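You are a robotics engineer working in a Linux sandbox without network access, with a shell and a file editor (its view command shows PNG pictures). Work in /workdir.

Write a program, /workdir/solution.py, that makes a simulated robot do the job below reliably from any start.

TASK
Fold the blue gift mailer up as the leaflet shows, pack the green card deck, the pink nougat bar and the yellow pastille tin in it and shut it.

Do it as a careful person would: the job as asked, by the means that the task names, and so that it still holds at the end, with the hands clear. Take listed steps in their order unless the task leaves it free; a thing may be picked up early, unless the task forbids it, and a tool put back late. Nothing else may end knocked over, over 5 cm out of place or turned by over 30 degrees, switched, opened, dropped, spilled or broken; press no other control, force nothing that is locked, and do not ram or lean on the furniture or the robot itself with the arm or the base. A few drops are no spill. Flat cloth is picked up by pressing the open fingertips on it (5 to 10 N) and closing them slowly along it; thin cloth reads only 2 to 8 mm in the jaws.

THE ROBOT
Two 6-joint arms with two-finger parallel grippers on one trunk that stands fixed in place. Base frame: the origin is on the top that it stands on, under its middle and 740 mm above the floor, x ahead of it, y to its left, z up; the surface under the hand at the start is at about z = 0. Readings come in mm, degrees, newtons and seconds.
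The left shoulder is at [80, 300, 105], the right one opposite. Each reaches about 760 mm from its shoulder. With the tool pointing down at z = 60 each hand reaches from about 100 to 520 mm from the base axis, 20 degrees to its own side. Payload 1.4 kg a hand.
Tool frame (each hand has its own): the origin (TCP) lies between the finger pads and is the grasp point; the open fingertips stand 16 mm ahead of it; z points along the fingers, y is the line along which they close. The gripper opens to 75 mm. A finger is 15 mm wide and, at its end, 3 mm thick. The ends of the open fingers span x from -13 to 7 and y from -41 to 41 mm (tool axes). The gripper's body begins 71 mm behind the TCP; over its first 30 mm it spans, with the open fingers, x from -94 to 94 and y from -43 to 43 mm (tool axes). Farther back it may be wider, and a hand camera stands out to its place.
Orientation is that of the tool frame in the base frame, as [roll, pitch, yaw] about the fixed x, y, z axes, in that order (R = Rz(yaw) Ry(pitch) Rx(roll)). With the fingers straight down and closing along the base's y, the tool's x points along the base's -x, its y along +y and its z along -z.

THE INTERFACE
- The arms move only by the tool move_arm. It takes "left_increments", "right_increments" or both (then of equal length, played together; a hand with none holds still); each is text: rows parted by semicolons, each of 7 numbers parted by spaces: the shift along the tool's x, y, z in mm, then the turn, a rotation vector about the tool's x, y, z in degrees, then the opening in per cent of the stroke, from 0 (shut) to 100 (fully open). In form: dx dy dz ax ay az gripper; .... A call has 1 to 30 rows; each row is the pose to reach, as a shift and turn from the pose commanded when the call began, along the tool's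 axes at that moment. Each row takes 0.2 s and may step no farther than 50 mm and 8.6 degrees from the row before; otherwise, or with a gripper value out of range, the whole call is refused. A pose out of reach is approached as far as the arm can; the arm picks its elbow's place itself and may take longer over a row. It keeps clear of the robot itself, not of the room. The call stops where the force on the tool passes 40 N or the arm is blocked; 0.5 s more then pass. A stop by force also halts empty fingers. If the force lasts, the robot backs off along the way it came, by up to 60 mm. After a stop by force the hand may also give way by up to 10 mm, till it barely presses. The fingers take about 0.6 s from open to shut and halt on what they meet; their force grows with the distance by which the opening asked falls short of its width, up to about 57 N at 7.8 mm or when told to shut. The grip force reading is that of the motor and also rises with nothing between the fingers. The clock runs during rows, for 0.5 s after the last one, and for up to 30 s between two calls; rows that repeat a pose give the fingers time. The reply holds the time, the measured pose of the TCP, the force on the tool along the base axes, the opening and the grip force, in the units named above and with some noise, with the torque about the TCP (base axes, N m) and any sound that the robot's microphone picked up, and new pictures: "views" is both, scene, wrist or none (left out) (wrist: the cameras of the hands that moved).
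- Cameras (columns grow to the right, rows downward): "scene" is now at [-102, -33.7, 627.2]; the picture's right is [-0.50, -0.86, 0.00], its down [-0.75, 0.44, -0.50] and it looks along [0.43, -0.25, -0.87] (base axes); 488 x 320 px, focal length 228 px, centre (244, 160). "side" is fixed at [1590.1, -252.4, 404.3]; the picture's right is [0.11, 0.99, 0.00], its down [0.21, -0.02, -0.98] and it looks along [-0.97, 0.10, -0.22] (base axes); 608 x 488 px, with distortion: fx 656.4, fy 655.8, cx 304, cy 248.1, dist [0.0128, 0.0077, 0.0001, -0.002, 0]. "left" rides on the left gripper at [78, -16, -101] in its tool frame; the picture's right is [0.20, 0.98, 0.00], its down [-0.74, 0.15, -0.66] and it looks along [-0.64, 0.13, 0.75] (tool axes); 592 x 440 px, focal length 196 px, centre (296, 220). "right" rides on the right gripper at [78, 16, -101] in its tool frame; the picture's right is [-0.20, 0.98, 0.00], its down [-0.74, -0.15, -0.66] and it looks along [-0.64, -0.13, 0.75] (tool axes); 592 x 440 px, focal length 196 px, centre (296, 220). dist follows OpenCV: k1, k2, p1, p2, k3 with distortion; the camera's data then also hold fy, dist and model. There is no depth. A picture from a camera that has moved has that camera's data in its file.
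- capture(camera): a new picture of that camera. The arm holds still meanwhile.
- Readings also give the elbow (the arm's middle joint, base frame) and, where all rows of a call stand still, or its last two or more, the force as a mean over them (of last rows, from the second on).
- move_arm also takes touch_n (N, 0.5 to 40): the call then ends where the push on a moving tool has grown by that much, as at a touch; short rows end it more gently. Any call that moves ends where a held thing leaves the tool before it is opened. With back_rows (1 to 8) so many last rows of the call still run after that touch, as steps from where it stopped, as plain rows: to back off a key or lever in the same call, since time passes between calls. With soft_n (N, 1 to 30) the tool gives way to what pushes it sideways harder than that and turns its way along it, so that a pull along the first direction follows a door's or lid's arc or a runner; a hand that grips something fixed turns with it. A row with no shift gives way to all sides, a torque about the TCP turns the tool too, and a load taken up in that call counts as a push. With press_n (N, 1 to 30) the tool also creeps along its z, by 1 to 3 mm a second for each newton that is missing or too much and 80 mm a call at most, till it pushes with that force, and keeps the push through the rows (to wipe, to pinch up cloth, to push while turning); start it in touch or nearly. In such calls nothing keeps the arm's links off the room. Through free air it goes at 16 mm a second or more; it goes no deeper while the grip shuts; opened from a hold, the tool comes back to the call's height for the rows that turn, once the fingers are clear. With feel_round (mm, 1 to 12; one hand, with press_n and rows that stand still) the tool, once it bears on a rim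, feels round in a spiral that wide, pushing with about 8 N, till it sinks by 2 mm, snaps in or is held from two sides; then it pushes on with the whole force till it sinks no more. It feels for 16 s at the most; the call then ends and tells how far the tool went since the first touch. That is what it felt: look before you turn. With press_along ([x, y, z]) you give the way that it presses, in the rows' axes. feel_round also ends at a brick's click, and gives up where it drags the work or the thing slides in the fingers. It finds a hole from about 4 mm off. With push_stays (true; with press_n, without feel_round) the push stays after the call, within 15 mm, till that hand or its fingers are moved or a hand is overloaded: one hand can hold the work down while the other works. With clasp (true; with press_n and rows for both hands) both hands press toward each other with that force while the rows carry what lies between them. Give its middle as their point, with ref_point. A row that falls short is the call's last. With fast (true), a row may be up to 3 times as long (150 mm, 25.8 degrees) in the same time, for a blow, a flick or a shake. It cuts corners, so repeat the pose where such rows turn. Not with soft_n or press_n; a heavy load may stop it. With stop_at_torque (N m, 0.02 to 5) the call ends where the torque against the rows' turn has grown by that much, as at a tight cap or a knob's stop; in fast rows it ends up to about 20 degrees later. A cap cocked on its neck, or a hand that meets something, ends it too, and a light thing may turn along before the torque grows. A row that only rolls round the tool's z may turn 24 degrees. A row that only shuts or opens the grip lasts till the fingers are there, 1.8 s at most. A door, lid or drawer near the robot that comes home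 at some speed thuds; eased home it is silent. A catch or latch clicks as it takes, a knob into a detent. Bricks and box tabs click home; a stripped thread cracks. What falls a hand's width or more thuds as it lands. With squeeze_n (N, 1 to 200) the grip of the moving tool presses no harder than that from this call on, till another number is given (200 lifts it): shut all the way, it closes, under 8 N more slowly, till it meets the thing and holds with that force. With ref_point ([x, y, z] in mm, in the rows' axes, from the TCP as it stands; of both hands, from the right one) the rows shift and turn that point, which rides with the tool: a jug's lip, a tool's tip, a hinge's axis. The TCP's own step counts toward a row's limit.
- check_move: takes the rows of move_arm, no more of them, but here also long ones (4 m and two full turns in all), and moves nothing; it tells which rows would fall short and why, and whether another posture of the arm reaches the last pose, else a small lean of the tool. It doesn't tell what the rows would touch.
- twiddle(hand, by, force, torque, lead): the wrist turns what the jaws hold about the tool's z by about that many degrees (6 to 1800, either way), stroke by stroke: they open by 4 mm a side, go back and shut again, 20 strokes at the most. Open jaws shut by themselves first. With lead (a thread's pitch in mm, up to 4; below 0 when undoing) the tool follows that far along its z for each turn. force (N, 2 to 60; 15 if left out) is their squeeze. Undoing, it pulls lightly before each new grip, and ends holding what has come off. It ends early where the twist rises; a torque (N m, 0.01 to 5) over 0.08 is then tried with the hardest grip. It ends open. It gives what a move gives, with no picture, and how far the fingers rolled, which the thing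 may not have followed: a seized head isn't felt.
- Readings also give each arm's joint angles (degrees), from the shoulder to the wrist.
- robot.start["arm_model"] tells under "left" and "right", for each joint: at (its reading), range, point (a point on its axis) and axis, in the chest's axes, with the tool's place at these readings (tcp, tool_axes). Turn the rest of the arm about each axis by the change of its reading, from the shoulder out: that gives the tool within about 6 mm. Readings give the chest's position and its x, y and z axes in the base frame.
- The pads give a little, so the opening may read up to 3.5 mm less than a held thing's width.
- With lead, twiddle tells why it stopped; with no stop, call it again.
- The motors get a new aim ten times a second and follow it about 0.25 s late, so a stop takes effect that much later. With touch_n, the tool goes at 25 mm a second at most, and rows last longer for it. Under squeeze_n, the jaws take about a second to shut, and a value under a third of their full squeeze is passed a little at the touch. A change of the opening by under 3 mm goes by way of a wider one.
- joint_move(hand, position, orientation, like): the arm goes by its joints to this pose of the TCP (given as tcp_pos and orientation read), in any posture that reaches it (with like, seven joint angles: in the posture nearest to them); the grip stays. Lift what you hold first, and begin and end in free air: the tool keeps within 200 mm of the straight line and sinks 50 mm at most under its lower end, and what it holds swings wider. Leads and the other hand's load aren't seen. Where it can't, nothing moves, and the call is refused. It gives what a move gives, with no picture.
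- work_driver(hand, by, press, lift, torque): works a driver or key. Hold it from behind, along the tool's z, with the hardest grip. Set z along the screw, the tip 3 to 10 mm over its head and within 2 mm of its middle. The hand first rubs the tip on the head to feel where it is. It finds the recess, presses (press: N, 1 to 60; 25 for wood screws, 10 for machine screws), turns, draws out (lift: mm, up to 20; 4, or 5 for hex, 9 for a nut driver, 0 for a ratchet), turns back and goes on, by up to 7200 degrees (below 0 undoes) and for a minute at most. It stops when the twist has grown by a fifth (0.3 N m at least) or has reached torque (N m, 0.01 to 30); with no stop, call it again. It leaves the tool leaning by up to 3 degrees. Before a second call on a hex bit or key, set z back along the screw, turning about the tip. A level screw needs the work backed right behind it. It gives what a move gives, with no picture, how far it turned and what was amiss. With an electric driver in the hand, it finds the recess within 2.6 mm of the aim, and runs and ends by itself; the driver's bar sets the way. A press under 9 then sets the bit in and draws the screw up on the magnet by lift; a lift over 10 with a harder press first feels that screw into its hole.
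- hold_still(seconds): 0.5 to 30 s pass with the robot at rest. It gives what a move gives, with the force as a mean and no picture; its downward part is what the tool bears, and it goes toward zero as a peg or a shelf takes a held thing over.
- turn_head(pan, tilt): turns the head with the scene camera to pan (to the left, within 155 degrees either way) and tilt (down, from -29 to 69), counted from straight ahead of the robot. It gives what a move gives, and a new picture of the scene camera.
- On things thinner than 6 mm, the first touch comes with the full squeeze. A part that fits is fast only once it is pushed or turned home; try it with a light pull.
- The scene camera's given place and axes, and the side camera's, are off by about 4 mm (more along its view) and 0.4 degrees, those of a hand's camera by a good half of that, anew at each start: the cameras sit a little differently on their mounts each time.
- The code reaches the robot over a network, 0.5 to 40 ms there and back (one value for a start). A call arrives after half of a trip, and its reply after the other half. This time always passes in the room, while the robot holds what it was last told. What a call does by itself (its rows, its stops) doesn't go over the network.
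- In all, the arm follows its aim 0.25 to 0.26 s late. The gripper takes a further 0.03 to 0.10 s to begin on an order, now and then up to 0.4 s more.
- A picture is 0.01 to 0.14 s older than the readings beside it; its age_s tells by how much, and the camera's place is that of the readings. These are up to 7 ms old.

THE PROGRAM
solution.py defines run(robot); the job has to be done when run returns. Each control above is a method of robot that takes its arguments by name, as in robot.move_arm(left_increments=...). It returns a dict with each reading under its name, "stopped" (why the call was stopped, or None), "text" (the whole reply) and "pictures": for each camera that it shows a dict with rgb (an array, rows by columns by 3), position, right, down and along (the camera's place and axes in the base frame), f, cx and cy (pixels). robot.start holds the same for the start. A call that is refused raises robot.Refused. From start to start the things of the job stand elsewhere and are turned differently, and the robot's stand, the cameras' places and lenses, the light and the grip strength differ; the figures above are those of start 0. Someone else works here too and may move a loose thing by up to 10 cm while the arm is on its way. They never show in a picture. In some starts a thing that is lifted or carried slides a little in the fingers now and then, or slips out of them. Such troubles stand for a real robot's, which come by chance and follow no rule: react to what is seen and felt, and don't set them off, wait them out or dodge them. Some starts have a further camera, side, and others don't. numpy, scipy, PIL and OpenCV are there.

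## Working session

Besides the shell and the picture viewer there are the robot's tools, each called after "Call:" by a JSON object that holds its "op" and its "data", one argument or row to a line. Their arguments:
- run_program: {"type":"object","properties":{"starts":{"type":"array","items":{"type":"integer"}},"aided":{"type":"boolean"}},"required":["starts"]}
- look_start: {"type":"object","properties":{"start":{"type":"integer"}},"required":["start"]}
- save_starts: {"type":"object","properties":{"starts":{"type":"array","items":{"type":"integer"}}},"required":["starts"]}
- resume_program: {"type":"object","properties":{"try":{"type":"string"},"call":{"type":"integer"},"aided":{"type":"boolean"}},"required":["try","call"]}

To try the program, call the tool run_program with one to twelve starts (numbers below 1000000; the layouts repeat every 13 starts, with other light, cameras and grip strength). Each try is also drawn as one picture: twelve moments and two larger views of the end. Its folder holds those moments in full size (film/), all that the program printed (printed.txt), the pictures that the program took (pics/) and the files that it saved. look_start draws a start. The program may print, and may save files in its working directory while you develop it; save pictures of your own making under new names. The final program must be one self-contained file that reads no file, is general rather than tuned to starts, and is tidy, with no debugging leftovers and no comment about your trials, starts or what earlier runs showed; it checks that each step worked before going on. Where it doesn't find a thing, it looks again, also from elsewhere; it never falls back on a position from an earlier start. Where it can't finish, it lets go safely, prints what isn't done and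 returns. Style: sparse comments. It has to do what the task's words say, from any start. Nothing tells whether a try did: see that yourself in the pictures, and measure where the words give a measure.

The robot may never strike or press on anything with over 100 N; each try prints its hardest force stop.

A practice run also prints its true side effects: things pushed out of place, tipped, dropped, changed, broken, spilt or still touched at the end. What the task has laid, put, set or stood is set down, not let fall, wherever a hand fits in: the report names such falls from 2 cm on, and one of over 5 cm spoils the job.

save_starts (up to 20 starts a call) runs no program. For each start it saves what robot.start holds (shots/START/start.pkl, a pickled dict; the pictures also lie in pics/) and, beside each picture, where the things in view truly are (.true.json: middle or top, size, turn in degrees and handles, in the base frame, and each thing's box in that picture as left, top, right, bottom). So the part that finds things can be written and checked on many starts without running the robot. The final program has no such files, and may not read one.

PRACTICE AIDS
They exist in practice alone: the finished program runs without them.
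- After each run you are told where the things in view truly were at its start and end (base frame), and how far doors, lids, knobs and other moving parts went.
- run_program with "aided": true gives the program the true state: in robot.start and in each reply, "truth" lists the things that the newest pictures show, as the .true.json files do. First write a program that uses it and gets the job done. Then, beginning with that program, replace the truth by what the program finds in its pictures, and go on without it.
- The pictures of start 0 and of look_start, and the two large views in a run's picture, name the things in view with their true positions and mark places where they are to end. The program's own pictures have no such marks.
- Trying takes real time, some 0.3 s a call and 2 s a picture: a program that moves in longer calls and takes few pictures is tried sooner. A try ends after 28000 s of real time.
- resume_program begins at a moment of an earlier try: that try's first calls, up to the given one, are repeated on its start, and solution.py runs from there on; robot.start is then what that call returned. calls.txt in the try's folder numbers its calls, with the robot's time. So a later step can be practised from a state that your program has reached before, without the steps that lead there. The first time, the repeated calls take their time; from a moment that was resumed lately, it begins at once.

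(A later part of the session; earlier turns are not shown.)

```bash
cd /workdir; cat src/d_start.py; cat mk; cat rs; cat so
```

```text
# ---------------------------------------------------------------- finding and shifting things

HEAD = (0, 62)
SLIDE_DRAG = 5.0
FLAT = np.vstack([SAMPLES[::3], cuboid(range(-60, 61, 40), range(-100, 281, 40), (PIVOT,))])


def survey(rig):
    """Draws the arms back and finds the blank, the table, the leaflet and the items."""
    rig.move({hand: [Step(np.r_[rig.asked[hand][0], REST[1:]], STROKE, 200), Step(REST, speed=200)] for hand in HANDS})
    for hand in HANDS:
        rig.anchor(hand)
    view = locate_blank(rig)
    leaflet = find_leaflet(view, rig.belief.panels())
    if leaflet is not None:
        pan = np.clip(heading((leaflet - view.pose)[:, 3]), -120, 120)
        leaflet = find_leaflet(rig.call("turn_head", pan=pan, tilt=HEAD[1])[0], rig.belief.panels())
        rig.call("turn_head", pan=HEAD[0], tilt=HEAD[1])
    if leaflet is not None:
        rig.fixtures.append((leaflet @ shift(z=-60), LEAFLET_HALF + 60 * Z))
    views, close = [view], []
    for hand in HANDS:
        close += calibrate(rig, hand)
        views += rig.look("scene")
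        rig.travel(hand, REST)
    rig.table = find_table([rig.belief.mount(view) for view in views], rig.belief.panels())
    note_items(rig, [rig.belief.mount(view) for view in close + views])


def locate_blank(rig):
    for pan, tilt in (HEAD, (-35, 55), (35, 55)):
        view, = rig.call("turn_head", pan=pan, tilt=tilt)
        pose, share = find_blank(view)
        rig.belief.expect_box(pose, 10)
        if share > 0.35 and rig.belief.fit([view]) > 0.6:
            if (pan, tilt) != HEAD:
                rig.call("turn_head", pan=HEAD[0], tilt=HEAD[1])
            return view
    raise Trouble("the mailer is not in sight")


def check(rig, *cameras, moved=0.0, spans=None):
    """Brings the mailer's place and angles up to date. Creases may be anywhere in their spans."""
    belief, views, fits = rig.belief, rig.look(*cameras), []
    belief.cov[PLACE, PLACE] += np.diag([1, 1, 0.16]) * moved ** 2
    mean, cov = belief.mean.copy(), belief.cov.copy()
    for reach in (0, 30, 120):
        if reach:
            views += [] if any(view.name == "scene" for view in views) else rig.look("scene")
            belief.mean, belief.cov = np.r_[mean[:ANGLES.start], belief.mean[ANGLES]], cov.copy()
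            head, = [belief.mount(view) for view in views if view.name == "scene"]
            belief.expect_box(find_moved(head, belief, reach), 6)
        for crease, (low, high) in (spans or {}).items():
            views = [belief.mount(view) for view in views] if reach else views
            angle = max(range(low, high + 1, 4), key=lambda a: likeness(views, belief.panels({crease: a}), crease))
            belief.expect(crease, angle, 4)
        fits.append((belief.fit(views) - reach / 1000, belief.mean, belief.cov))
        if fits[-1][0] > 0.78:
            break
    share, belief.mean, belief.cov = max(fits, key=lambda fit: fit[0])
    if share < 0.5:
        belief.mean, belief.cov = mean, cov
        raise Trouble("the mailer is not as it should be")
    return views


def gauge(rig, crease, span, *cameras):
    check(rig, *cameras, moved=2, spans={crease: span})
    return rig.belief.angles[crease]


def calibrate(rig, hand):
    """Learns an arm's errors from pictures of the blank taken in different postures."""
    edges = apply(rig.belief.box, SAMPLES[::10])
    clearance, options, views = rig.room(hand, STROKE, floor=35), [], []
    for x, y, z, azimuth, lean, spin in rig.random.uniform((-200, -200, 70, 0, 0, 0), (200, 200, 130, 360, 40, 360),
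                                                           (2500, 6)):
        pose = tool(edges.mean(0) + [x, y, z], azimuth, lean, spin)
        rays = apply(inv(pose), edges) - [77, 0, -117]
        worth = ((rays @ [-0.64, 0, 0.75] > 0.68 * norm(rays, axis=1)) / norm(rays, axis=1)).sum()
        options.append((worth, pose))
    options = [(worth, solve(hand, pose)[0]) for worth, pose in sorted(options, key=lambda option: -option[0])[:1000]
               if rig.ease(hand, [pose], clearance) > 12]
    for _ in options[:3]:
        taken = [REST] + [view.joints[hand] for view in views]
        rig.travel(hand, max(options, key=lambda o: o[0] ** 2 * min(100, *norm(o[1] - taken, axis=1)))[1])
        views += check(rig, hand)
    if views:
        find_fingertips(rig.belief, views)
    return views


def note_items(rig, views):
    for view, name in itertools.product(views, ITEMS):
        pose = None if name in rig.packed else find_item(view, name, rig.table)
        if pose is not None:
            rig.items[name] = pose


def seek(rig, name):
    """Looks for an item with the head, and then with the hands' cameras all round."""
    rig.items.pop(name, None)
    for swing in (REST[0], -60, 10, 45):
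        for hand in HANDS:
            joints = np.r_[swing, REST[1:]]
            if rig.room(hand, STROKE)(joints) > 5:
                rig.travel(hand, joints, STROKE)
        for camera in ("scene", *HANDS):
            note_items(rig, rig.look(camera))
            if name in rig.items:
                return
    raise Trouble(f"the {name} is not in sight")


GRASPS = [turn(azimuth * Z) @ tool((-10, 0, 5), 0, lean, 180) for lean in (0, 15, -15, 30) for azimuth in (0, 180)]


def handling_ease(rig, hand, name, pose):
    if solve(hand, pose)[1] < -5:
        return -100
    clearance = rig.room(hand, ITEMS[name][1] + 12, rig.obstacles(skip=[name]), REST, floor=-20, berth=4)
    return rig.ease(hand, [shift(z=height) @ pose for height in (12, 60)], clearance)


def pick(rig, name, hands=HANDS):
    """Takes an item off the table. Returns the hand and its pose in the item's frame."""
    width = ITEMS[name][1]
    for spare in (16, 16, 9, 16, 9, 6):
        if name not in rig.items:
            seek(rig, name)
        pose = rig.items[name]
        near = sorted(hands, key=lambda hand: norm(pose[:3, 3] - shoulder(hand)))
        _, (hand, grasp) = rig.best(itertools.product(near, GRASPS),
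                                    lambda option: handling_ease(rig, option[0], name, pose @ option[1]))
        rig.travel(OTHER[hand], REST)
        rig.travel(hand, shift(z=55) @ pose @ grasp, STROKE)
        seen = find_item(rig.look(hand)[0], name, rig.table)
        if seen is None:
            del rig.items[name]
            continue
        rig.items[name] = seen = seen @ turn(180 * Z * (seen[:, 0] @ pose[:, 0] < 0))
        if norm((seen - pose)[:3, 3]) > 25 or rig.ease(hand, [seen @ grasp, shift(z=50) @ seen @ grasp]) < 0:
            hands = HANDS
            continue
        with contextlib.suppress(Trouble):
            rig.go(hand, Step(shift(z=25) @ seen @ grasp, width + spare), Step(seen @ grasp, speed=60, wait=0.2),
                   Step(opening=0, wait=1), Step(shift(z=50) @ seen @ grasp), squeeze_n=30)
        del rig.items[name]
        if holds(rig, hand, name):
            rig.loads[hand] = name
            return hand, grasp
        rig.go(hand, Step(opening=width + spare), Step(shift(z=55) @ seen @ grasp))
        note_items(rig, rig.look(hand))
    raise Trouble(f"the {name} could not be picked up")


def holds(rig, hand, name):
    return bool(rig.openings[hand] == 0 and abs(rig.width(hand) - ITEMS[name][1] + 1) < 6)


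def set_down(rig, hand, pose, over, gap):
    """Takes a hand's load down to a pose from one over it and lets go there. Returns whether it got there."""
    name = rig.loads[hand]
    try:
        rig.travel(hand, over)
        if holds(rig, hand, name):
            rig.go(hand, Step(shift(z=12) @ pose), Step(shift(z=-1.5) @ pose, speed=30))
    except Trouble:
        if holds(rig, hand, name):
            raise
    arrived = holds(rig, hand, name)
    del rig.loads[hand]
    rig.go(hand, Step(opening=ITEMS[name][1] + gap, wait=0.6), *map(Step, (shift(z=14) @ pose, over) * arrived))
    return arrived


def inside_table(rig, points):
    return sample(rig.table, cells(points))


def fixture_gap(rig, points):
    return min([norm(np.maximum(abs(apply(inv(pose), points)) - half, 0), axis=1).min()
                for pose, half in rig.fixtures[len(BODY):]], default=np.inf)


def feet_gap(points):
    return norm((points - FEET[:, None])[..., :2], axis=2).min()


def distances(outlines):
    free = np.ones(GRID.shape[:2], np.uint8)
    for outline in outlines:
        cv2.fillConvexPoly(free, cv2.convexHull(np.int32(np.round(cells(outline)))), 0)
    return CELL * ndimage.distance_transform_edt(free)


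def set_aside(rig, name, outlines):
    """Puts an item on a free spot of the table outside these outlines."""
    corners, origin = item_corners(name), rig.items[name]
    away = distances(outlines + [cuboid((-45, 45), (-45, 45), (0,)) + foot for foot in FEET]
                     + [apply(pose, item_corners(other)) for other, pose in rig.items.items() if other != name])
    rim = cuboid((-0.5, 0, 0.5), (-0.5, 0.5), (0,)) * ITEMS[name]
    spots = GRID[::4, ::4][(away[::4, ::4] > 45) & (rig.table[::4, ::4] > 45)]
    spots = spots[norm((spots - FEET[1:, None]) / [170, 215, 1], axis=2).min(0) > 1]
    spots = spots[np.argsort(norm(spots - origin[:3, 3], axis=1) - 4 * np.minimum(inside_table(rig, spots), 120))]
    places = [planar(x, y, yaw) for x, y, _ in spots for yaw in range(0, 360, 30)]
    places = [place for place in places if sample(away, cells(apply(place, rim)), 99).min() > 25
              and fixture_gap(rig, apply(place, corners)) > 15]
    places.sort(key=lambda place: inside_table(rig, apply(place, rim)).min() < 30)

    def choose(hands, grasp):
        return rig.best(itertools.product(places, hands), lambda o: handling_ease(rig, o[1], name, o[0] @ grasp))[1]

    hands = [hand for hand in HANDS if any(handling_ease(rig, hand, name, origin @ grasp) > 4 for grasp in GRASPS)]
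    hand, grasp = pick(rig, name, choose(hands or HANDS, GRASPS[0])[1:])
    place, _ = choose([hand], grasp)
    if set_down(rig, hand, place @ grasp, shift(z=50) @ place @ grasp, 16):
        rig.items[name] = place


def clear_area(rig, boxes):
    """Sets aside the items that lie in the work areas or where the flat blank would be at any of these poses."""
    outlines = rig.work_areas + [apply(box, panel[3]) for box in boxes for panel in PANELS.values()]
    away = distances(outlines)
    for name in list(ITEMS) * 3:
        if name not in rig.items:
            seek(rig, name)
        if sample(away, cells(apply(rig.items[name], item_corners(name))), 99).min() < 15:
            set_aside(rig, name, outlines)


def rim_points(angles):
    panels = fold(angles)
    return np.vstack([apply(panels[name], SAMPLES[OWNERS == index][::3]) for index, name in enumerate(PANELS)])


def slide_way(rig, goal):
    """Poses on a way for the mailer that keeps it off the leaflet, the robot's feet and the table's edge."""
    start, shape = rig.belief.box, rim_points(rig.belief.angles)

    def way(bow):
        return [shift(*4 * share * (1 - share) * bow) @ blend(start, goal, share) for share in np.linspace(0, 1, 17)]

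    def margins(box):
        points = apply(box, shape)
        return [fixture_gap(rig, points), feet_gap(points),
                inside_table(rig, apply(box, [30 * Y]))[0]]

    def cost(bow):
        sweep = np.array([apply(box, FLAT) for box in way(bow)])
        return (norm(bow) + 40 * sum(norm(sweep - pose[:3, 3], axis=2).min() < 70 for pose in rig.items.values())
                + sum(np.maximum(needed - margins(box), 0) @ [5, 3, 3] for box in way(bow)))

    needed = np.min([(20, 80, 90), margins(start), margins(goal)], 0)
    return way(min(cuboid(range(-120, 121, 30), range(-120, 121, 30), (0,)), key=cost))


def dabbing(hand, point):
    """A pose that presses a fingertip on a point from straight under the wrist, as far as reach allows."""
    reach = (point - shoulder(hand))[:2]
    return tool(point, heading(reach), np.interp(norm(reach), (170, 260, 450, 620), (0, 12, 12, 35)), 180)


def best_stroke(rig, way):
    """Poses by hand for the longest part of a way along which two fingertips can lead the blank."""
    spots = [(0, 0), (0, -95), (0, 100), (0, 180), (0, 265)]
    spots += [(s * x, y) for x, y in ((130, 0), (210, 0), (112, -88), (112, 88), (110, 185)) for s in (1, -1)]
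    tracks = {}
    for hand, spot in itertools.product(HANDS, spots):
        clearance = rig.room(hand, 0, rig.fixtures, REST, floor=-20)
        tracks[hand, spot] = list(itertools.takewhile(
            lambda pose: (inside_table(rig, pose[None, :3, 3])[0] > 25
                          and rig.ease(hand, [pose, shift(z=40) @ pose], clearance) > 8),
            [dabbing(hand, apply(box, [*spot, CARD])) for box in way]))

    def stroke(pair):
        def apart(poses):
            clearance = rig.room("left", 0, [], rig.belief.aim("right", poses[1])[0], floor=-50)
            return norm((poses[0] - poses[1])[:3, 3]) > 400 or clearance(rig.belief.aim("left", poses[0])[0]) > 35
        return list(itertools.takewhile(apart, zip(*[tracks[key] for key in zip(HANDS, pair)])))

    pairs = sorted(itertools.permutations(spots, 2), key=lambda pair: -norm(np.subtract(*pair)))
    _, pair = rig.best([pair for pair in pairs if norm(np.subtract(*pair)) > 200], lambda p: len(stroke(p)), len(way))
    return dict(zip(HANDS, zip(*stroke(pair))))


def slide(rig, goal):
    """Slides the flat blank to a pose with a fingertip of each hand pressed on it."""
    for _ in range(8):
        miss = inv(rig.belief.box) @ goal
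        if norm(miss[:3, 3]) < 10 and abs(turn_of(miss)[2]) < 3:
            return
        way = slide_way(rig, goal)
        clear_area(rig, way)
        tracks, plans = best_stroke(rig, way), {}
        if len(tracks.get("left", ())) < 2:
            break
        for hand in HANDS:
            if rig.ease(OTHER[hand], tracks[OTHER[hand]][:1], rig.room(OTHER[hand], 0, [], floor=-50)) < 30:
                rig.travel(hand, REST)
        for hand in HANDS:
            rig.travel(hand, shift(z=35) @ tracks[hand][0], 0)
        check(rig, *HANDS, moved=1)
        if norm((rig.belief.box - way[0])[:3, 3]) > 10:
            continue
        for hand, poses in tracks.items():
            rig.press(hand, poses[0], CARD, 7)
            pulls = [SLIDE_DRAG * (b - a)[:3, 3] / (norm((b - a)[:3, 3]) + 0.01) for a, b in zip(poses, poses[1:])]
            plans[hand] = [Step(rig.pushing(hand, pose, pull - 8 * Z), speed=70) for pose, pull in zip(poses[1:], pulls)]
        rig.move(plans)
        rig.move({hand: [Step(poses[-1]), Step(shift(z=40) @ poses[-1])] for hand, poses in tracks.items()})
        rig.belief.expect_box(way[len(plans["left"])], 12)
        check(rig, "scene", *HANDS)
    raise Trouble("the blank could not be slid to where both hands reach it")
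#!/usr/bin/env python
"""mk [final | first last [rundir]] [at=call] [x=extra.py] [moves=1]"""
import sys,glob,pickle
a=[x for x in sys.argv[1:] if '=' not in x]; kw=dict(x.split('=') for x in sys.argv[1:] if '=' in x)
s=''.join(open(f).read() for f in sorted(glob.glob('/workdir/src/*.py')))
if a!=['final']:
    s+=(open(kw['x']).read() if 'x' in kw else '')+open('/workdir/dev/trace.py').read()+f"DEV.update(first={a[0]},last={a[1]},moves={kw.get('moves',0)})\n"
    if a[2:]:
        d=f'/workdir/runs/{a[2]}'
        if 'at' in kw:
            n=int(kw['at']); st=max((x for x in(pickle.load(open(f,'rb')) for f in glob.glob(d+'/state*.pkl')) if x['n']<=n),key=lambda x:x['n'])
            for r in pickle.load(open(d+'/log.pkl','rb')):
                if r['n']>n: break
                st['belief']['mean']=r['mean']; st.update(n=r['n'],asked=r['asked'],openings=r.get('openings') or {h:r[h+'_opening'] for h in('left','right')},**r.get('more',{}))
                if r['cov'] is not None: st['belief']['cov']=r['cov'].astype(float)
        else: st=pickle.load(open(f'{d}/state{a[0]}.pkl','rb'))
        s+=f"DEV['state']={pickle.dumps(st)!r}\n"; print('resume at call',st['n'])
open('/workdir/solution.py','w').write(s)
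#!/usr/bin/env python
"""replica run: rs seed [first [last]] [k=v sim options] ; film via ./film"""
import sys,os,glob,pickle
os.environ['OMP_NUM_THREADS']=os.environ['OPENBLAS_NUM_THREADS']='1'
sys.path.insert(0,'/workdir/dev'); import sim
sim.cv2.setNumThreads(1)
a=[x for x in sys.argv[1:] if '=' not in x]; kw={k:eval(v) for k,v in(x.split('=') for x in sys.argv[1:] if '=' in x)}
seed=int(a[0]); first=int(a[1]) if a[1:] else 0; last=int(a[2]) if a[2:] else 99; d=f'/workdir/tmp/s{seed}'; os.makedirs(d,exist_ok=True)
G={}
for f in sorted(glob.glob('/workdir/src/*.py'))+([kw.pop('x')] if 'x' in kw else [])+['/workdir/dev/trace.py']: exec(compile(open(f).read(),f,'exec'),G)
G['DEV'].update(dir=d,first=first,last=last,moves=kw.pop('moves',0))
if first:
    s=sim.Sim.__new__(sim.Sim); s.__dict__=pickle.load(open(f'{d}/sim{first}.pkl','rb')); s.__dict__.update(kw); s.start=s.reply(); G['DEV']['state']=open(f'{d}/state{first}.pkl','rb').read()
else:
    for f in glob.glob(d+'/*'): os.remove(f)
    s=sim.Sim(seed,**kw)
s.film=[s.d.time,.2]; s.frames=[]; G['run'](s); pickle.dump(s.__dict__,open(d+'/end.pkl','wb'))
#!/bin/bash
# so seed|rundir stage : compact log
f=tmp/s$1/out.txt; [ -f $f ] || f=$(ls runs/${1#last}*/out.txt | tail -1)
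if [ ${2:-0} -ge 12 ]; then X='s/ [lr][fb]e [0-9]*\/[0-9na]*//g;s/ [lr][oti] 90.\(8[789]\|9[012]\|nan\)//g'; else X=''; fi
grep -A1900 "== ${2:-0} " $f | grep -v '^ *[<>] gauge' | tail -n ${3:-60} | sed 's/  */ /g;s/\[ /[/g' | sed "$X" | cut -c1-${4:-200}
```

```bash
cd /workdir; cat src/c_rig.py
```

```text
# ---------------------------------------------------------------- moving

# A goal is a pose, reached on a straight line, or six joint angles, or None to stay.
Step = namedtuple("Step", "goal opening speed wait", defaults=(None, None, 100, 0))
ROW = 0.2
STIFFNESS = 1000 * np.array([300, 400, 440, 17, 14, 12])
REST = np.array([-25.0, -20, 112, 72, 90, 0])


def tool(tip, azimuth, lean=0.0, spin=0.0):
    """A hand whose fingers lean from straight down towards the azimuth. With no spin its camera is on top."""
    return shift(*tip) @ turn(azimuth * Z) @ turn(-lean * Y) @ turn(180 * X) @ turn(spin * Z)


def mirrored(hand, pose):
    """The left hand's counterpart of a right hand's pose in the mailer's frame."""
    return pose if hand == "right" else np.diag([-1, 1, 1, 1]) @ pose @ np.diag([1, -1, 1, 1])


FINGER_BALLS = np.array([[0, 1, -4, 4], [-4, 2, -16, 8], [-3, 3, -31, 8], [-20, 3, -31, 8], [-5, 6, -49, 11],
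                         [-22, 6, -49, 11], [-39, 6, -51, 11], [-7, 10, -69, 14], [-32, 10, -69, 14],
                         [-57, 10, -70, 14], [-81, 10, -79, 14]], float)
PALM_BALLS = np.array([[x, y, -95, 20] for x in (-79, -56, -32, -9) for y in (-26, 0, 26)]
                      + [[-45, 0, z, 35] for z in (-130, -158, -186)] + [[20, 0, -132, 15], [45, 0, -132, 15]], float)


def arm_balls(hand, q, tip, opening):
    """Spheres that fill a hand and its arm; those of the fingers come first."""
    finger = FINGER_BALLS + [0, opening / 2, 0, 0]
    balls = np.vstack([finger, finger * [1, -1, 1, 1], PALM_BALLS, [83, 16 * SIGN[hand], -127, 28]])
    chain = links(hand, q)
    arm = [apply(chain[3], [(0, 0, -WRIST), (20, 0, -35), (48, 0, 0)]),
           apply(chain[1], [(-60, 0, z) for z in range(0, 250, 50)]),
           apply(chain[0], [(0, 0, z) for z in range(0, 270, 53)])]
    return np.vstack([np.c_[apply(tip, balls[:, :3]), balls[:, 3]], np.c_[np.vstack(arm), np.full(14, 38)]])


def slab(pose, corners):
    low, high = corners.min(0), corners.max(0)
    return pose @ shift(*(low + high) / 2), (high - low) / 2


def strips(name):
    """Slabs that together cover a panel; a wing's slanted edge takes several."""
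    edge = SAMPLES[OWNERS == list(PANELS).index(name)]
    bounds = np.linspace(edge[:, 0].min(), edge[:, 0].max(), 6 if "wing" in name else 2)
    return [slab(np.eye(4), edge[(edge[:, 0] > a - 2) & (edge[:, 0] < b + 2)]) for a, b in zip(bounds, bounds[1:])]


STRIPS = [(name, *strip) for name in PANELS for strip in strips(name)]
FEET = np.array([[0, 0, 0], *[shoulder(hand) * [1, 1, 0] for hand in HANDS]])
BODY = [slab(shift(30) @ turn(-19.5 * Y), cuboid((-15, 15), (-15, 15), (0, 640))),
        slab(np.eye(4), cuboid((-42, 42), (-42, 42), (0, 50))),
        *[slab(shift(*foot), cuboid((-42, 42), (-42, 42), (0, 140))) for foot in FEET[1:]]]


class Rig:
    """The robot with what it believes about itself and the things round it."""

    def __init__(self, robot):
        self.robot, self.reply, self.belief = robot, dict(robot.start), Belief()
        self.asked = {hand: self.joints(hand) for hand in HANDS}
        self.openings = {hand: self.width(hand) for hand in HANDS}
        self.adrift = set(HANDS)
        self.fixtures = list(BODY)
        self.items, self.loads, self.packed = {}, {}, []
        self.table, self.work_areas = None, []
        self.random = np.random.default_rng(0)

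    def joints(self, hand):
        return np.delete(self.reply[hand + "_joint angles"], 2)

    def width(self, hand):
        return self.reply[hand + "_opening"]

    def force(self, hand):
        return np.array(self.reply[hand + "_contact_force"])

    def pose(self, hand):
        return self.belief.hand(hand, self.joints(hand))

    def goal(self, hand):
        return self.belief.hand(hand, self.asked[hand])

    def call(self, control, **arguments):
        """Uses one of the robot's controls and returns the views that come with the reply."""
        reply = getattr(self.robot, control)(**arguments)
        self.reply = {**{key: self.reply[key] for key in self.robot.start}, **reply}
        state = [{hand: read(hand) for hand in HANDS} for read in (self.joints, self.width)]
        return [self.belief.mount(View(name, picture, *state, self.loads))
                for name, picture in (reply.get("pictures") or {}).items() if name in PART]

    def look(self, *cameras):
        return [view for camera in cameras for view in self.call("capture", camera=camera)]

    def rows(self, plans):
        """Joint angles and openings, row by row; the hands take their n-th steps together."""
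        rows = {hand: [(self.asked[hand], self.openings[hand])] for hand in plans}
        for steps in itertools.zip_longest(*plans.values(), fillvalue=Step()):
            courses, count = [], 1
            for hand, step in zip(plans, steps):
                course = self.course(hand, rows[hand][-1][0], step.goal)
                marks = [links(hand, course(share))[4] for share in np.linspace(0, 1, 7)]
                for a, b in zip(marks, marks[1:]):
                    way = max(norm((b - a)[:3, 3]), min(5.8, step.speed / 20) * norm(turn_of(inv(a) @ b)))
                    count = max(count, int(np.ceil(6 * way / (step.speed * ROW))))
                courses.append(course)
            for hand, step, course in zip(plans, steps, courses):
                opening = rows[hand][-1][1]
                change = 0 if step.opening is None else step.opening - opening
                levels = max(1, abs(change) // 3.2)
                rows[hand] += [(course(i / count), opening + change * np.ceil(levels * i / count) / levels)
                               for i in range(1, count + 1)]
                rows[hand] += rows[hand][-1:] * round(max(s.wait for s in steps) / ROW)
        return rows

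    def reach(self, hand, goal):
        q, margin = (goal, 1) if goal.ndim == 1 else self.belief.aim(hand, goal)
        if margin < 0:
            raise Trouble(f"the {hand} hand cannot reach its place")
        return q

    def course(self, hand, q, goal):
        if goal is None or goal.ndim == 1:
            return lambda share: q if goal is None else q + share * (goal - q)
        start = self.belief.hand(hand, q)
        return lambda share: self.reach(hand, blend(start, goal, share))

    def increments(self, hand, rows):
        back, lines = inv(links(hand, self.asked[hand])[4] @ TIP_TO_TCP), []
        for q, opening in rows:
            change = back @ links(hand, q)[4] @ TIP_TO_TCP
            row = *change[:3, 3], *turn_of(change), np.clip(100 * opening / STROKE, 0, 100)
            lines.append(" ".join(f"{value:.3f}" for value in row))
        return "; ".join(lines)

    def move(self, plans, **options):
        """Plays lists of steps by hand. A row that falls short in clear space is asked again with a slight lean."""
        rows, spare = self.rows(plans), 5
        while (count := min(31, *map(len, rows.values())) - 1) > 0:
            texts = {hand + "_increments": self.increments(hand, rows[hand][1:count + 1]) for hand in plans}
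            for hand in plans:
                self.asked[hand], self.openings[hand] = rows[hand][count]
            self.call("move_arm", **texts, **options)
            short = {key.split()[0]: int(re.search(r"\d+", text)[0])
                     for key, text in self.reply.items() if "out of reach" in key}
            for hand in plans:
                rows[hand] = rows[hand][min([count, *short.values()]):]
                self.asked[hand], self.openings[hand] = rows[hand][0]
            for hand in HANDS if self.reply["stopped"] else short:
                self.asked[hand] = self.joints(hand) - self.give(
                    hand, self.joints(hand), self.force(hand), self.reply[hand + "_wrist_torque"], TIP_TO_TCP)
                self.adrift.add(hand)
            spare -= len(short)
            if self.reply["stopped"] or spare < 0 or any(
                    self.room(hand, self.width(hand), [], floor=-99)(rows[hand][0][0]) < 5 for hand in short):
                raise Trouble(f"a move ended early: {self.reply['stopped'] or 'out of reach'}")
            for hand in plans if short else ():
                q, opening = rows[hand][0]
                leaning = q + self.random.normal(0, [0, 0, 0, 0.1, 0.1, 0.3])
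                rows[hand][:1] = [(via, opening) for via in np.linspace(self.asked[hand], leaning, 3)]

    def go(self, hand, *steps, **options):
        self.move({hand: steps}, **options)

    def anchor(self, hand):
        """Makes the robot's commanded pose known again after a stop."""
        if hand in self.adrift:
            tcp = links(hand, self.asked[hand])[4] @ TIP_TO_TCP
            angles = Rotation.from_matrix(tcp[:3, :3]).as_euler("xyz", degrees=True)
            with contextlib.suppress(self.robot.Refused):
                self.call("joint_move", hand=hand, position=tcp[:3, 3].tolist(), orientation=angles.tolist())
                self.adrift.remove(hand)

    def obstacles(self, panels=None, skip=()):
        panels = self.belief.panels() if panels is None else panels
        return (self.fixtures + [(panels[name] @ pose, half) for name, pose, half in STRIPS if name not in skip]
                + [slab(pose, item_corners(name)) for name, pose in self.items.items() if name not in skip])

    def room(self, hand, opening, obstacles=None, other_q=None, floor=0.0, berth=1.0):
        """A function that tells how clear of everything an arm is at given joint angles."""
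        other = OTHER[hand]
        other_q = self.asked[other] if other_q is None else other_q
        theirs = arm_balls(other, other_q, self.belief.hand(other, other_q), self.openings[other])
        guard = guard_balls(other, other_q)
        slabs = [(shift(z=floor - 500), [2000, 2000, 500])] + (self.obstacles() if obstacles is None else obstacles)
        backs, halves = inv([pose for pose, _ in slabs]), np.array([half for _, half in slabs])

        def clearance(q):
            tip = self.belief.hand(hand, q)
            balls = arm_balls(hand, q, tip, opening)[:-6]
            if hand in self.loads:
                load = cuboid((-0.4, 0, 0.4), (-0.35, 0.35), (0,)) * ITEMS[self.loads[hand]]
                balls = np.vstack([balls, np.c_[apply(tip, load), np.full(len(load), 16)]])
            local = balls[:, :3] @ backs[:, :3, :3].transpose(0, 2, 1) + backs[:, None, :3, 3]
            things = norm(np.maximum(abs(local) - halves[:, None], 0), axis=2) - balls[:, 3]
            wrist = apply(links(hand, q)[3], [(-55, 0, 10)])
            return min(things.min(), balls_gap(balls, theirs) / berth, 2 * body_gap(hand, q) + 4,
                       balls_gap(guard_balls(hand, q), guard) + 2, fixture_gap(self, wrist) - 48)
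        return clearance

    def route(self, hand, end, clearance):
        """Joint angles to pass through on a clear way to the end."""
        start = self.asked[hand]
        needs = [(q, clearance(q) - 3) for q in (start, end)]

        def free(q):
            ways = [(need, abs(q - near).max()) for near, need in needs]
            return clearance(q) > min(14, *(max(need + way / 4, min(0, need + way)) for need, way in ways))

        def open_way(a, b):
            shares = np.linspace(0, 1, 3 + int((abs(b - a) * [2, 2, 2, 1.3, 1, 0.7]).max() / 4))[1:-1]
            return all(free(a + share * (b - a)) for share in self.random.permutation(shares))

        if open_way(start, end):
            return [end]
        trees = [[[start]], [[end]]]
        for attempt in range(1500):
            spread = min(1.5, 0.3 + attempt / 100) * np.array([20, 18, 18, 22, 22, 25])
            via = start + self.random.uniform() * (end - start) + self.random.normal([0, -0.7, 0, 0, 0, 0]) * spread
            via = np.clip(via, np.maximum(LOW + 4, [-70, -30, 40, -90, 0, -120]), HIGH - 4)
            if not free(via):
                continue
            joined = [next((way + [via] for way in sorted(tree, key=lambda w: norm(w[-1] - via) + 30 * len(w))[:3]
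                            if open_way(way[-1], via)), None) for tree in trees]
            if all(joined):
                return joined[0][1:] + joined[1][-2::-1]
            for tree, way in zip(trees, joined):
                tree += [way] if way else []
        raise Trouble(f"the {hand} hand finds no clear way")

    def travel(self, hand, goal, opening=None):
        """Goes through free air to a pose or to joint angles."""
        end, opening = self.reach(hand, goal), self.openings[hand] if opening is None else opening
        if abs(end - self.asked[hand]).max() < 0.01 and opening == self.openings[hand]:
            return
        way = self.route(hand, end, self.room(hand, self.width(hand) if hand in self.loads else opening, berth=3))
        self.go(hand, Step(opening=opening), *[Step(q, speed=220) for q in way])
        self.anchor(hand)

    def rest(self):
        for hand in sorted(HANDS, key=lambda hand: self.asked[hand][1]):
            self.travel(hand, REST)

    def ease(self, hand, poses, clearance=None):
        """The least of the joint margins and clearances at these poses."""
        least = np.inf
        for pose in poses:
            q, margin = self.belief.aim(hand, pose)
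            least = min(least, 2 * margin, clearance(q) if clearance and margin > 0 else 2 * body_gap(hand, q) + 4)
            if least < -10:
                break
        return least

    def best(self, options, score, enough=10):
        """The first option that scores enough, or else the one that scores most."""
        scored = []
        for option in options:
            scored.append((score(option), option))
            if scored[-1][0] >= enough:
                break
        if not scored:
            raise Trouble("there is no room to work")
        return max(scored, key=lambda pair: pair[0])

    @staticmethod
    def give(hand, q, force, torque=(0, 0, 0), point=np.eye(4)):
        """How far the soft joints give under a force and a torque at a point of the hand."""
        here, *nudged = [links(hand, q + d)[4] @ point for d in 0.01 * np.eye(7, 6, -1)]
        work = [np.degrees((pose - here)[:3, 3] @ force) + 1000 * turn_of(pose @ inv(here)) @ torque for pose in nudged]
        return np.degrees(work) / 0.01 / STIFFNESS

    def pushing(self, hand, pose, force):
        """The pose to ask of the soft arm so that it stays at a pose while it exerts a force."""
        q = self.belief.aim(hand, pose)[0]
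        return self.belief.hand(hand, q + self.give(hand, q, force))

    def touch(self, hand, pose, level):
        """Lowers the fingertips from just above a pose onto a surface at a known level. Returns the pose on it."""
        idle, tips = self.force(hand)[2], cuboid((-5, 5), np.array([-1, 1]) * (self.width(hand) / 2 + 1.5), (0,))
        pose = shift(z=level - apply(pose, tips)[:, 2].min()) @ pose
        for depth in range(0, 21, 3):
            self.go(hand, Step(self.pushing(hand, shift(z=-depth) @ pose, -8 * Z), speed=40))
            if self.force(hand)[2] - idle > 5 and (self.pose(hand) - self.goal(hand))[2, 3] > 2:
                break
        else:
            raise Trouble(f"the {hand} hand feels nothing under it")
        q, sunk = self.joints(hand), level - (1.8 if self.width(hand) > 5 else 0.5)
        self.belief.learn(hand, lambda e: apply(self.belief.hand(hand, q, e), tips)[:, 2].min() - sunk, 0.4)
        return pose

    def press(self, hand, pose, level, force):
        """Pushes straight down on a surface with about that force."""
        pose = self.touch(hand, pose, level)
        self.go(hand, Step(self.pushing(hand, pose, -force * Z), speed=40))
        if force > 15:
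            self.go(hand, Step(self.pushing(hand, pose, self.force(hand) * [0.8, 0.8, 0] - force * Z), speed=40))
```

```bash
cd /workdir; ./mk 16 20 072_start3 at=351 moves=1; cat dev/trace.py; sed -n 1,223p src/a_geom.py | grep -n "def body_gap" -A32
```

```text
resume at call 351


# ================= development tracing (not part of the final program)
import pickle, time, traceback, os, functools
np.set_printoptions(precision=1, suppress=True, linewidth=220)
DEV = dict(out=None, truth={}, n=0, log=[], depth=0, ims=[], dir='.', first=0, last=99, state=None)
def say(*a): print(' ' * DEV['depth'] + ' '.join(map(str, a)), file=DEV['out'], flush=True)
def short(n): return ''.join(w[0] for w in n.split()) if ' ' in n else n[0].upper()
TRUE_NAMES = {'front wall': 'front', 'back wall': 'back', 'tuck flap': 'tuck', 'lid tuck': 'tuck'}
for _s in HANDS: TRUE_NAMES.update({f'{_s} outer wall': f'{_s} outer', f'{_s} wall top': f'{_s} top', f'{_s} inner wall': f'{_s} inner', f'front {_s} ear': f'{_s} front ear', f'back {_s} ear': f'{_s} back ear', f'{_s} lid wing': f'{_s} wing', f'lid {_s} wing': f'{_s} wing'})
def true_line(rig):
    T, B = DEV['truth'], rig.belief; b = T.get('base'); o = []
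    if b and 'centre' in b: o.append('box %s err %s z%.0f t%s' % (B.mean[PLACE], np.r_[B.mean[PLACE][:2] - b['centre'][:2], wrap(B.mean[PLACE][2] - b['yaw'])], b['centre'][2], b.get('tilt')))
    if (type(rig.robot).__name__ == 'Sim'): o[-1:] = ['box %s t%s' % (B.mean[PLACE], b['tilt'])] + ['%s%s' % (h[0], (inv(B.box) @ rig.pose(h) - inv(planar(*b['centre'][:2], b['yaw'])) @ rig.robot.body(h + 'tip'))[:3, 3]) for h in HANDS if rig.asked[h][0] > 0]
    for c in CREASES:
        t = T.get(c, {}).get('now', np.nan)
        if abs(t) > 2 or abs(B.angles[c]) > 2: o.append('%s %.0f/%.0f' % (short(c), B.angles[c], t))
    return ' '.join(o)
_call, _fit = Rig.call, Belief.fit
def call(self, control, **k):
    v = _call(self, control, **k); r = self.reply; DEV['n'] += 1; DEV['rig'] = self
    for t in r.get('truth') or []:
        n = t['name'].replace('blue gift mailer', '').strip() or 'base'; DEV['truth'][TRUE_NAMES.get(n, n)] = t
    odd = {a: b for a, b in r.items() if 'reach' in a or a == 'sound' or a == 'stopped' and b}
    if odd: say('!!', DEV['n'], *[a[:5] + ' ' + str(b).replace('the arm would ', '') for a, b in odd.items()])
    if control == 'move_arm' and DEV.get('moves'):
        T = DEV['truth']; b = T.get('base', {}); old = DEV.setdefault('old', {}); ch = ['%s%.0f' % (short(c), T[c]['now']) for c in CREASES if 'now' in T.get(c, {}) and abs(T[c]['now'] - old.get(c, 0)) > 1.5 and not old.update({c: T[c]['now']})]
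        say('m', DEV['n'], 't%.0f' % r['clock'], *['%s d%s F%s o%.1f' % (h[0], (self.pose(h) - self.goal(h))[:3, 3].round().astype(int), self.force(h).round().astype(int), self.width(h)) for h in HANDS if h + '_increments' in k or DEV['moves'] > 1], '|', *['%.0f' % x for x in (*b.get('centre', ()), b.get('yaw', 0), b.get('tilt') or 0)], *ch)
    if not (type(self.robot).__name__ == 'Sim'): DEV['log'].append(dict(r, n=DEV['n'], mean=self.belief.mean.copy(), cov=self.belief.cov.copy() if v else None, asked=dict(self.asked), openings=dict(self.openings), more=dict(items=dict(self.items), loads=dict(self.loads), packed=list(self.packed)), pictures={a.name: r['pictures'][a.name] for a in v}))
    return v
def fit(self, views):
    m = _fit(self, views); say('fit', DEV['n'], ''.join(v.name[0] for v in views), '%.2f' % m, true_line(DEV['rig']))
    for v in views:
        im = v.rgb[..., ::-1].astype(np.uint8).copy(); im[cv2.morphologyEx(v.hidden, cv2.MORPH_GRADIENT, np.ones((2, 2))) > 0] = (0, 255, 255); px, n, *_ = self.contour(v)
        if len(px):
            for p, f in zip(px, self.edge_offsets(v, px, n, np.full(len(px), 2.5))[1]): cv2.circle(im, tuple(np.round(p).astype(int)), 1, (0, 255, 0) if f else (0, 0, 255), -1)
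        cv2.imwrite('%s/ov_%03d_%s.jpg' % (DEV['dir'], DEV['n'], v.name[0]), im if v.name == 'scene' else im[::-1, ::-1])
    return m
Rig.call, Belief.fit = call, fit
def brief(a):
    if isinstance(a, np.ndarray) and a.shape == (4, 4): return str(np.r_[a[:3, 3], heading(a[:, 0])].round())
    if isinstance(a, list) and len(a) > 5 or getattr(a, 'ndim', 0) > 2: return '..'
    if isinstance(a, (list, tuple)): return '(' + ','.join(map(brief, a[:3])) + ')'
    return '%.1f' % a if isinstance(a, float) else '' if callable(a) else str(a)[:30]
def traced(f):
    @functools.wraps(f)
    def g(rig, *a, **k):
        say('>', f.__name__, *map(brief, a), 'call', DEV['n'], 't%.0f' % rig.reply['clock']); DEV['depth'] += 1
        try: r = f(rig, *a, **k)
        finally: DEV['depth'] -= 1
        if r is not None and not callable(r): say('<', f.__name__, brief(r))
        if (type(rig.robot).__name__ == 'Sim'):
            h = {k: round(v) for k, v in rig.robot.hits.items() if v > 1}; rig.robot.hits.clear()
            if h: say('  hits', h)
        return r
    return g
for _n, _f in list(globals().items()):
    if type(_f).__name__ == 'function' and _f.__code__.co_varnames[:1] == ('rig',) and _n not in ('true_line', 'work_place', 'side_place', 'pinch', 'bear_evenly', 'place_near', 'check', 'holds', 'inside_table', 'fixture_gap', 'note_items', 'slide_way', 'clear_area', 'locate_blank', 'best_stroke', 'set_aside', 'let_go', 'pin_down', 'holding', 'free_places', 'take_front', 'behind_wing', 'behind_corner', 'flattest', 'swing_back') and 'ease' not in _n: globals()[_n] = traced(_f)
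def run(robot):
    DEV['out'] = DEV['out'] or open(DEV['dir'] + '/out.txt', 'w'); rig = DEV['rig'] = Rig(robot)
    if DEV['state']:
        s = pickle.loads(DEV['state']); DEV['n'] = s.pop('n'); rig.belief.__dict__.update(s.pop('belief')); rig.__dict__.update(s)
    try:
        for i, (name, stage) in enumerate(STAGES):
            if not DEV['first'] <= i <= DEV['last']: continue
            t = time.process_time(); say('==', i, name); stage(rig)
            say('== done', i, 'call', DEV['n'], 't%.0f' % rig.reply['clock'], 'cpu%.0f' % (time.process_time() - t))
            s = {k: v for k, v in rig.__dict__.items() if k not in ('robot', 'reply')}; s.update(belief=rig.belief.__dict__, n=DEV['n']); pickle.dump(s, open(f"{DEV['dir']}/state{i + 1}.pkl", 'wb'))
            if (type(robot).__name__ == 'Sim'): pickle.dump(robot.__dict__, open(f"{DEV['dir']}/sim{i + 1}.pkl", 'wb'))
        say('ALL DONE')
    except Exception as e: say('FAILED', [f'{f.name}:{f.lineno}' for f in traceback.extract_tb(e.__traceback__) if f.name != 'g'], repr(e)); print('failed')
    finally:
        say('end', 't%.1f' % rig.reply['clock'], {k: round(v) for k, v in vars(robot).get('hits', {}).items() if v > 1}, true_line(rig)); say('items', *[(t.get('centre'), t.get('yaw'), t.get('tilt')) for k, t in DEV['truth'].items() if k in ITEMS])
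        if DEV['log']: pickle.dump(DEV['log'], open('log.pkl', 'wb'))
139:def body_gap(hand, q):
140-    """Clearance of the hand from its own arm and from the mast."""
141-    chain = links(hand, q)
142-    balls, sizes = np.vstack([apply(chain[4], BULK[:, :3]), apply(chain[3], 48 * X)]), np.r_[BULK[:, 3], 54]
143-    foot = shoulder(hand) * [1, 1, 0.1]
144-    bars = [(chain[0][:3, 3], chain[1][:3, 3], 36), (foot, shoulder(hand), 54), (foot - 100 * Y, foot + 100 * Y, 47), *MAST]
145-    return min((to_segment(balls, a, b) - sizes - radius).min() for a, b, radius in bars)
146-
147-
148-def guard_balls(hand, q):
149-    """Spheres round a hand and its wrist that the robot keeps off those of the other arm."""
150-    chain = links(hand, q)
151-    return np.vstack([np.c_[apply(chain[4], BULK[:, :3]), BULK[:, 3]], [*apply(chain[3], (-85, 0, 12)), 10]])
152-
153-
154-def balls_gap(a, b):
155-    return (norm(a[:, None, :3] - b[:, :3], axis=2) - a[:, 3:] - b[:, 3]).min()
156-
157-
158-def hand_shapes(hand, opening):
159-    """Corners of the convex parts of a hand in its own frame."""
160-    shapes = []
161-    for s, sections in itertools.product((1, -1), (FINGER[:4], FINGER[3:])):
162-        shapes.append(np.vstack([cuboid((x, 5 - z / 40), (s * opening / 2, s * (opening / 2 + thick)), (z,))
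163-                                 for z, x, thick in sections]))
164-    shapes.append(cuboid((-95, 7), (-43, 43), (-111, -80)))
165-    shapes.append(np.array([(32 * cos(a) - 45, 32 * sin(a), z) for a in range(0, 360, 45) for z in (-215, -111)]))
166-    shapes.append(cuboid((66, 100), (-20, 20), (-145, -110)) + 16 * SIGN[hand] * Y)
167-    shapes.append(cuboid((-20, 70), (-5, 5), (-140, -125)) + 10 * SIGN[hand] * Y)
168-    return shapes
169-
170-
171-def arm_shapes(hand, q):
```

Call:
{"op": "resume_program", "data": {
  "try": "072_start3",
  "call": 351,
  "aided": true
}}

```text
start 3: the program ran to its end; ended at 720 s after 34 calls; force stops 0; side effects: gift box left dust is still touched; picture: runs/074_start3/film.png
truly, at the start (base frame, mm): blue gift mailer middle [184.0, 52.0, 2.0], turned -112.0 degrees; green card deck middle [422.0, 190.0, 8.0], turned 55.0 degrees; blue gift mailer inside top [188.0, 50.0, 3.0], turned -112.0 degrees; pink nougat bar middle [229.0, -412.0, 8.0], turned 85.0 degrees; yellow pastille tin middle [254.0, -214.0, 8.0], turned 125.0 degrees; mailer leaflet middle [428.0, -342.0, 133.0], turned -94.0 degrees; blue gift mailer left inner wall middle [262.0, 246.0, 2.0], turned to 0.0 degrees (shut 90.0, open 0.0); blue gift mailer left wall top middle [248.0, 209.0, 2.0], turned to 0.0 degrees (shut 90.0, open 0.0); blue gift mailer right lid wing middle [309.0, -116.0, 2.0], turned to 0.0 degrees (shut 90.0, open 0.0); blue gift mailer left back ear middle [309.0, 124.0, 2.0], turned to 0.0 degrees (shut 90.0, open 0.0); blue gift mailer left outer wall middle [233.0, 172.0, 2.0], turned to -0.0 degrees (shut 90.0, open 0.0); blue gift mailer left lid wing middle [391.0, 86.0, 2.0], turned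 to 0.0 degrees (shut 90.0, open 0.0); blue gift mailer right back ear middle [224.0, -87.0, 2.0], turned to 0.0 degrees (shut 90.0, open 0.0); blue gift mailer right inner wall middle [106.0, -142.0, 2.0], turned to 0.0 degrees (shut 90.0, open 0.0); blue gift mailer right wall top middle [121.0, -106.0, 2.0], turned to 0.0 degrees (shut 90.0, open 0.0); blue gift mailer left front ear middle [144.0, 191.0, 2.0], turned to -0.0 degrees (shut 90.0, open 0.0)
truly, at the end (base frame, mm): blue gift mailer middle [217.0, 58.0, 2.0], turned -143.0 degrees; green card deck middle [222.0, 52.0, 11.0], turned -141.0 degrees; blue gift mailer inside top [220.0, 54.0, 3.0], turned -143.0 degrees; pink nougat bar middle [222.0, 51.0, 27.0], turned 38.0 degrees; yellow pastille tin middle [73.0, -467.0, 8.0], turned 0.0 degrees; blue gift mailer left lid wing middle [315.0, 80.0, 128.0], turned to 70.2 degrees (shut 90.0, open 0.0); blue gift mailer tuck flap middle [261.0, 0.0, 211.0], turned to 1.4 degrees (shut 90.0, open 0.0); blue gift mailer left wall top middle [290.0, 112.0, 75.0], turned to 89.8 degrees (shut 90.0, open 0.0); blue gift mailer lid middle [257.0, 5.0, 126.0], turned to 1.8 degrees (shut 90.0, open 0.0); blue gift mailer left inner wall middle [287.0, 109.0, 39.0], turned to 89.7 degrees (shut 90.0, open 0.0); blue gift mailer left outer wall middle [292.0, 114.0, 38.0], turned to 89.6 degrees (shut 90.0, open 0.0); blue gift mailer left back ear middle [310.0, 84.0, 39.0], turned to 89.4 degrees (shut 90.0, open 0.0); blue gift mailer left front ear middle [270.0, 138.0, 39.0], turned to 89.4 degrees (shut 90.0, open 0.0); blue gift mailer back wall middle [252.0, 11.0, 38.0], turned to 83.7 degrees (shut 90.0, open 0.0); blue gift mailer front wall middle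 [183.0, 103.0, 38.0], turned to 85.0 degrees (shut 90.0, open 0.0); blue gift mailer right lid wing middle [164.0, -42.0, 127.0], turned to 42.1 degrees (shut 90.0, open 0.0)
truly, parts that move: blue gift mailer left inner wall turns from 90 (shut) to 0 (open) degrees: 0 at the start, 0 to 89.7 on the way, 89.7 at the end; blue gift mailer left wall top turns from 90 (shut) to 0 (open) degrees: 0 at the start, 0 to 89.8 on the way, 89.8 at the end; blue gift mailer right lid wing turns from 90 (shut) to 0 (open) degrees: 0 at the start, 0 to 89 on the way, 42.1 at the end; blue gift mailer left back ear turns from 90 (shut) to 0 (open) degrees: 0 at the start, 0 to 89.4 on the way, 89.4 at the end; blue gift mailer left outer wall turns from 90 (shut) to 0 (open) degrees: -0 at the start, -0 to 89.6 on the way, 89.6 at the end; blue gift mailer left lid wing turns from 90 (shut) to 0 (open) degrees: 0 at the start, -1.2 to 93.5 on the way, 70.2 at the end; blue gift mailer right back ear turns from 90 (shut) to 0 (open) degrees: 0 at the start, 0 to 89.4 on the way, 89.4 at the end; blue gift mailer right inner wall turns from 90 (shut) to 0 (open) degrees: 0 at the start, 0 to 91.9 on the way, 91.9 at the end
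failed
```

```bash
cd /workdir; ./so last 16 60 220
```

```text
== 16 fold the right wing
> fold_wing right call 351 t649
 > grip_wing right call 351 t649
 m 352 t653 r d[-1 0 0] F[-1 1 -1] o40.5 | 232 -36 2 -99 0 F85 B84 rfe89 rbe89 ro90 rt88 ri92
 fit 354 rs 0.96 box [235.3 -30.8 -99.8] err [3.3 5.2 -0.8] z2 t0 F 85/85 B 84/84 rw 6/1
 m 355 t657 r d[-1 1 1] F[0 0 -1] o2.2 | 231 -36 2 -100 0 rw6
 m 356 t664 r d[1 2 1] F[-1 -1 2] o2.4 | 242 -28 2 -106 0 lt90 rw89
 m 357 t669 r d[0 2 2] F[0 0 0] o2.4 | 242 -28 2 -107 0 rw42
 m 358 t671 r d[0 0 1] F[0 1 -1] o40.5 | 242 -28 2 -107 0
 fit 360 rs 0.82 box [237.7 -25.8 -101.2] err [-4.3 2.2 5.8] z2 t0 F 85/85 B 84/84 rw 54/42
== done 16 call 360 t671 cpu1
== 17 fold the left wing
> fold_wing left call 360 t671
 m 361 t674 r d[1 1 0] F[-1 0 -2] o40.5 | 242 -28 2 -107 0 lfe89 li90
 > grip_wing left call 361 t674
 m 362 t679 l d[0 1 -1] F[-4 1 -1] o39.6 | 242 -28 2 -107 0 lbe89
 fit 364 ls 0.97 box [245. -22.8 -104.6] err [3. 5.2 2.4] z2 t0 F 85/85 B 84/84 rw 51/42
 m 365 t683 l d[-1 0 -1] F[0 0 -1] o2.2 | 242 -28 2 -106 0 lw2 lo90
 m 366 t690 l d[-2 -1 -1] F[0 2 -2] o2.4 | 250 -38 2 -100 0 lw88
 m 367 t695 l d[0 -1 1] F[-2 1 -2] o2.4 | 251 -37 2 -100 0 lw43
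 m 368 t697 l d[1 0 0] F[0 -1 -2] o40.5 | 251 -37 2 -100 0
 fit 370 ls 0.84 box [249.4 -27.3 -103.4] err [-1.6 9.7 -3.4] z2 t0 F 85/85 B 84/84 lw 52/43 rw 51/42
== done 17 call 370 t697 cpu0
== 18 fold the tuck
> grip_wing left call 370 t697
 m 371 t698 l d[0 1 1] F[2 0 0] o40.5 | 251 -37 2 -100 0
 fit 373 ls 0.89 box [251.9 -31.6 -100.9] err [0.9 5.4 -0.9] z2 t0 F 85/85 B 84/84 lw 51/43 lo 89/90 rw 50/42
 m 374 t702 l d[-1 -1 0] F[1 0 0] o2.4 | 251 -37 2 -100 0 lw50
m 375 t704 l d[0 0 1] F[-3 1 0] o2.4 | 251 -37 2 -100 0 lw35
m 376 t708 r d[-2 2 -1] F[1 -1 0] o0.0 | 251 -37 2 -100 0
fit 377 r 0.73 box [253. -32.4 -100.4] err [2. 4.6 -0.4] z2 t0 F 85/85 B 84/84 lw 51/35 lo 89/90 rw 50/42
fit 378 rs 0.89 box [255.2 -31.8 -100.3] err [4.2 5.2 -0.3] z2 t0 F 85/85 B 84/84 lw 45/35 lo 89/90 rw 50/42
m 379 t715 r d[1 0 0] F[-1 0 0] o0.0 | 222 60 9 -159 5 L3 lw94
m 380 t717 r d[0 -1 -2] F[-2 -1 -1] o0.0 | 225 50 7 -153 3 T2 lw88
m 381 t719 l d[1 0 0] F[1 -1 1] o40.5 | 227 49 2 -151 0 lw66
m 382 t720 l d[1 -1 0] F[1 -1 1] o40.5 | 217 58 2 -143 0 lw70
 fit 385 slr 0.06 box [255.4 -29. -99.8] err [38.4 -87. 43.2] z2 t0 F 85/85 B 84/84 T 64/1 lw 45/70 lo 89/90 rw 50/42
 fit 385 slr 0.18 box [238.1 15.2 -106.6] err [21.1 -42.8 36.4] z2 t0 F 85/85 B 84/84 L 5/2 T 68/1 lw 46/70 lo 89/90 rw 50/42
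 fit 385 slr 0.85 box [220.1 59.3 -142. ] err [3.1 1.3 1. ] z2 t0 F 85/85 B 84/84 T 4/1 lw 46/70 lo 89/90 rw 50/42
FAILED ['run:2166', 'fold_tuck:1996'] Trouble('the tuck does not stay folded')
end t719.9 {} box [220.1 59.3 -142. ] err [3.1 1.3 1. ] z2 t0 F 85/85 B 84/84 T 4/1 lw 46/70 lo 89/90 rw 50/42
items ([222.0, 52.0, 11.0], -141.0, 0) ([222.0, 51.0, 27.0], 38.0, 0) ([73.0, -467.0, 8.0], 0.0, 0)
```

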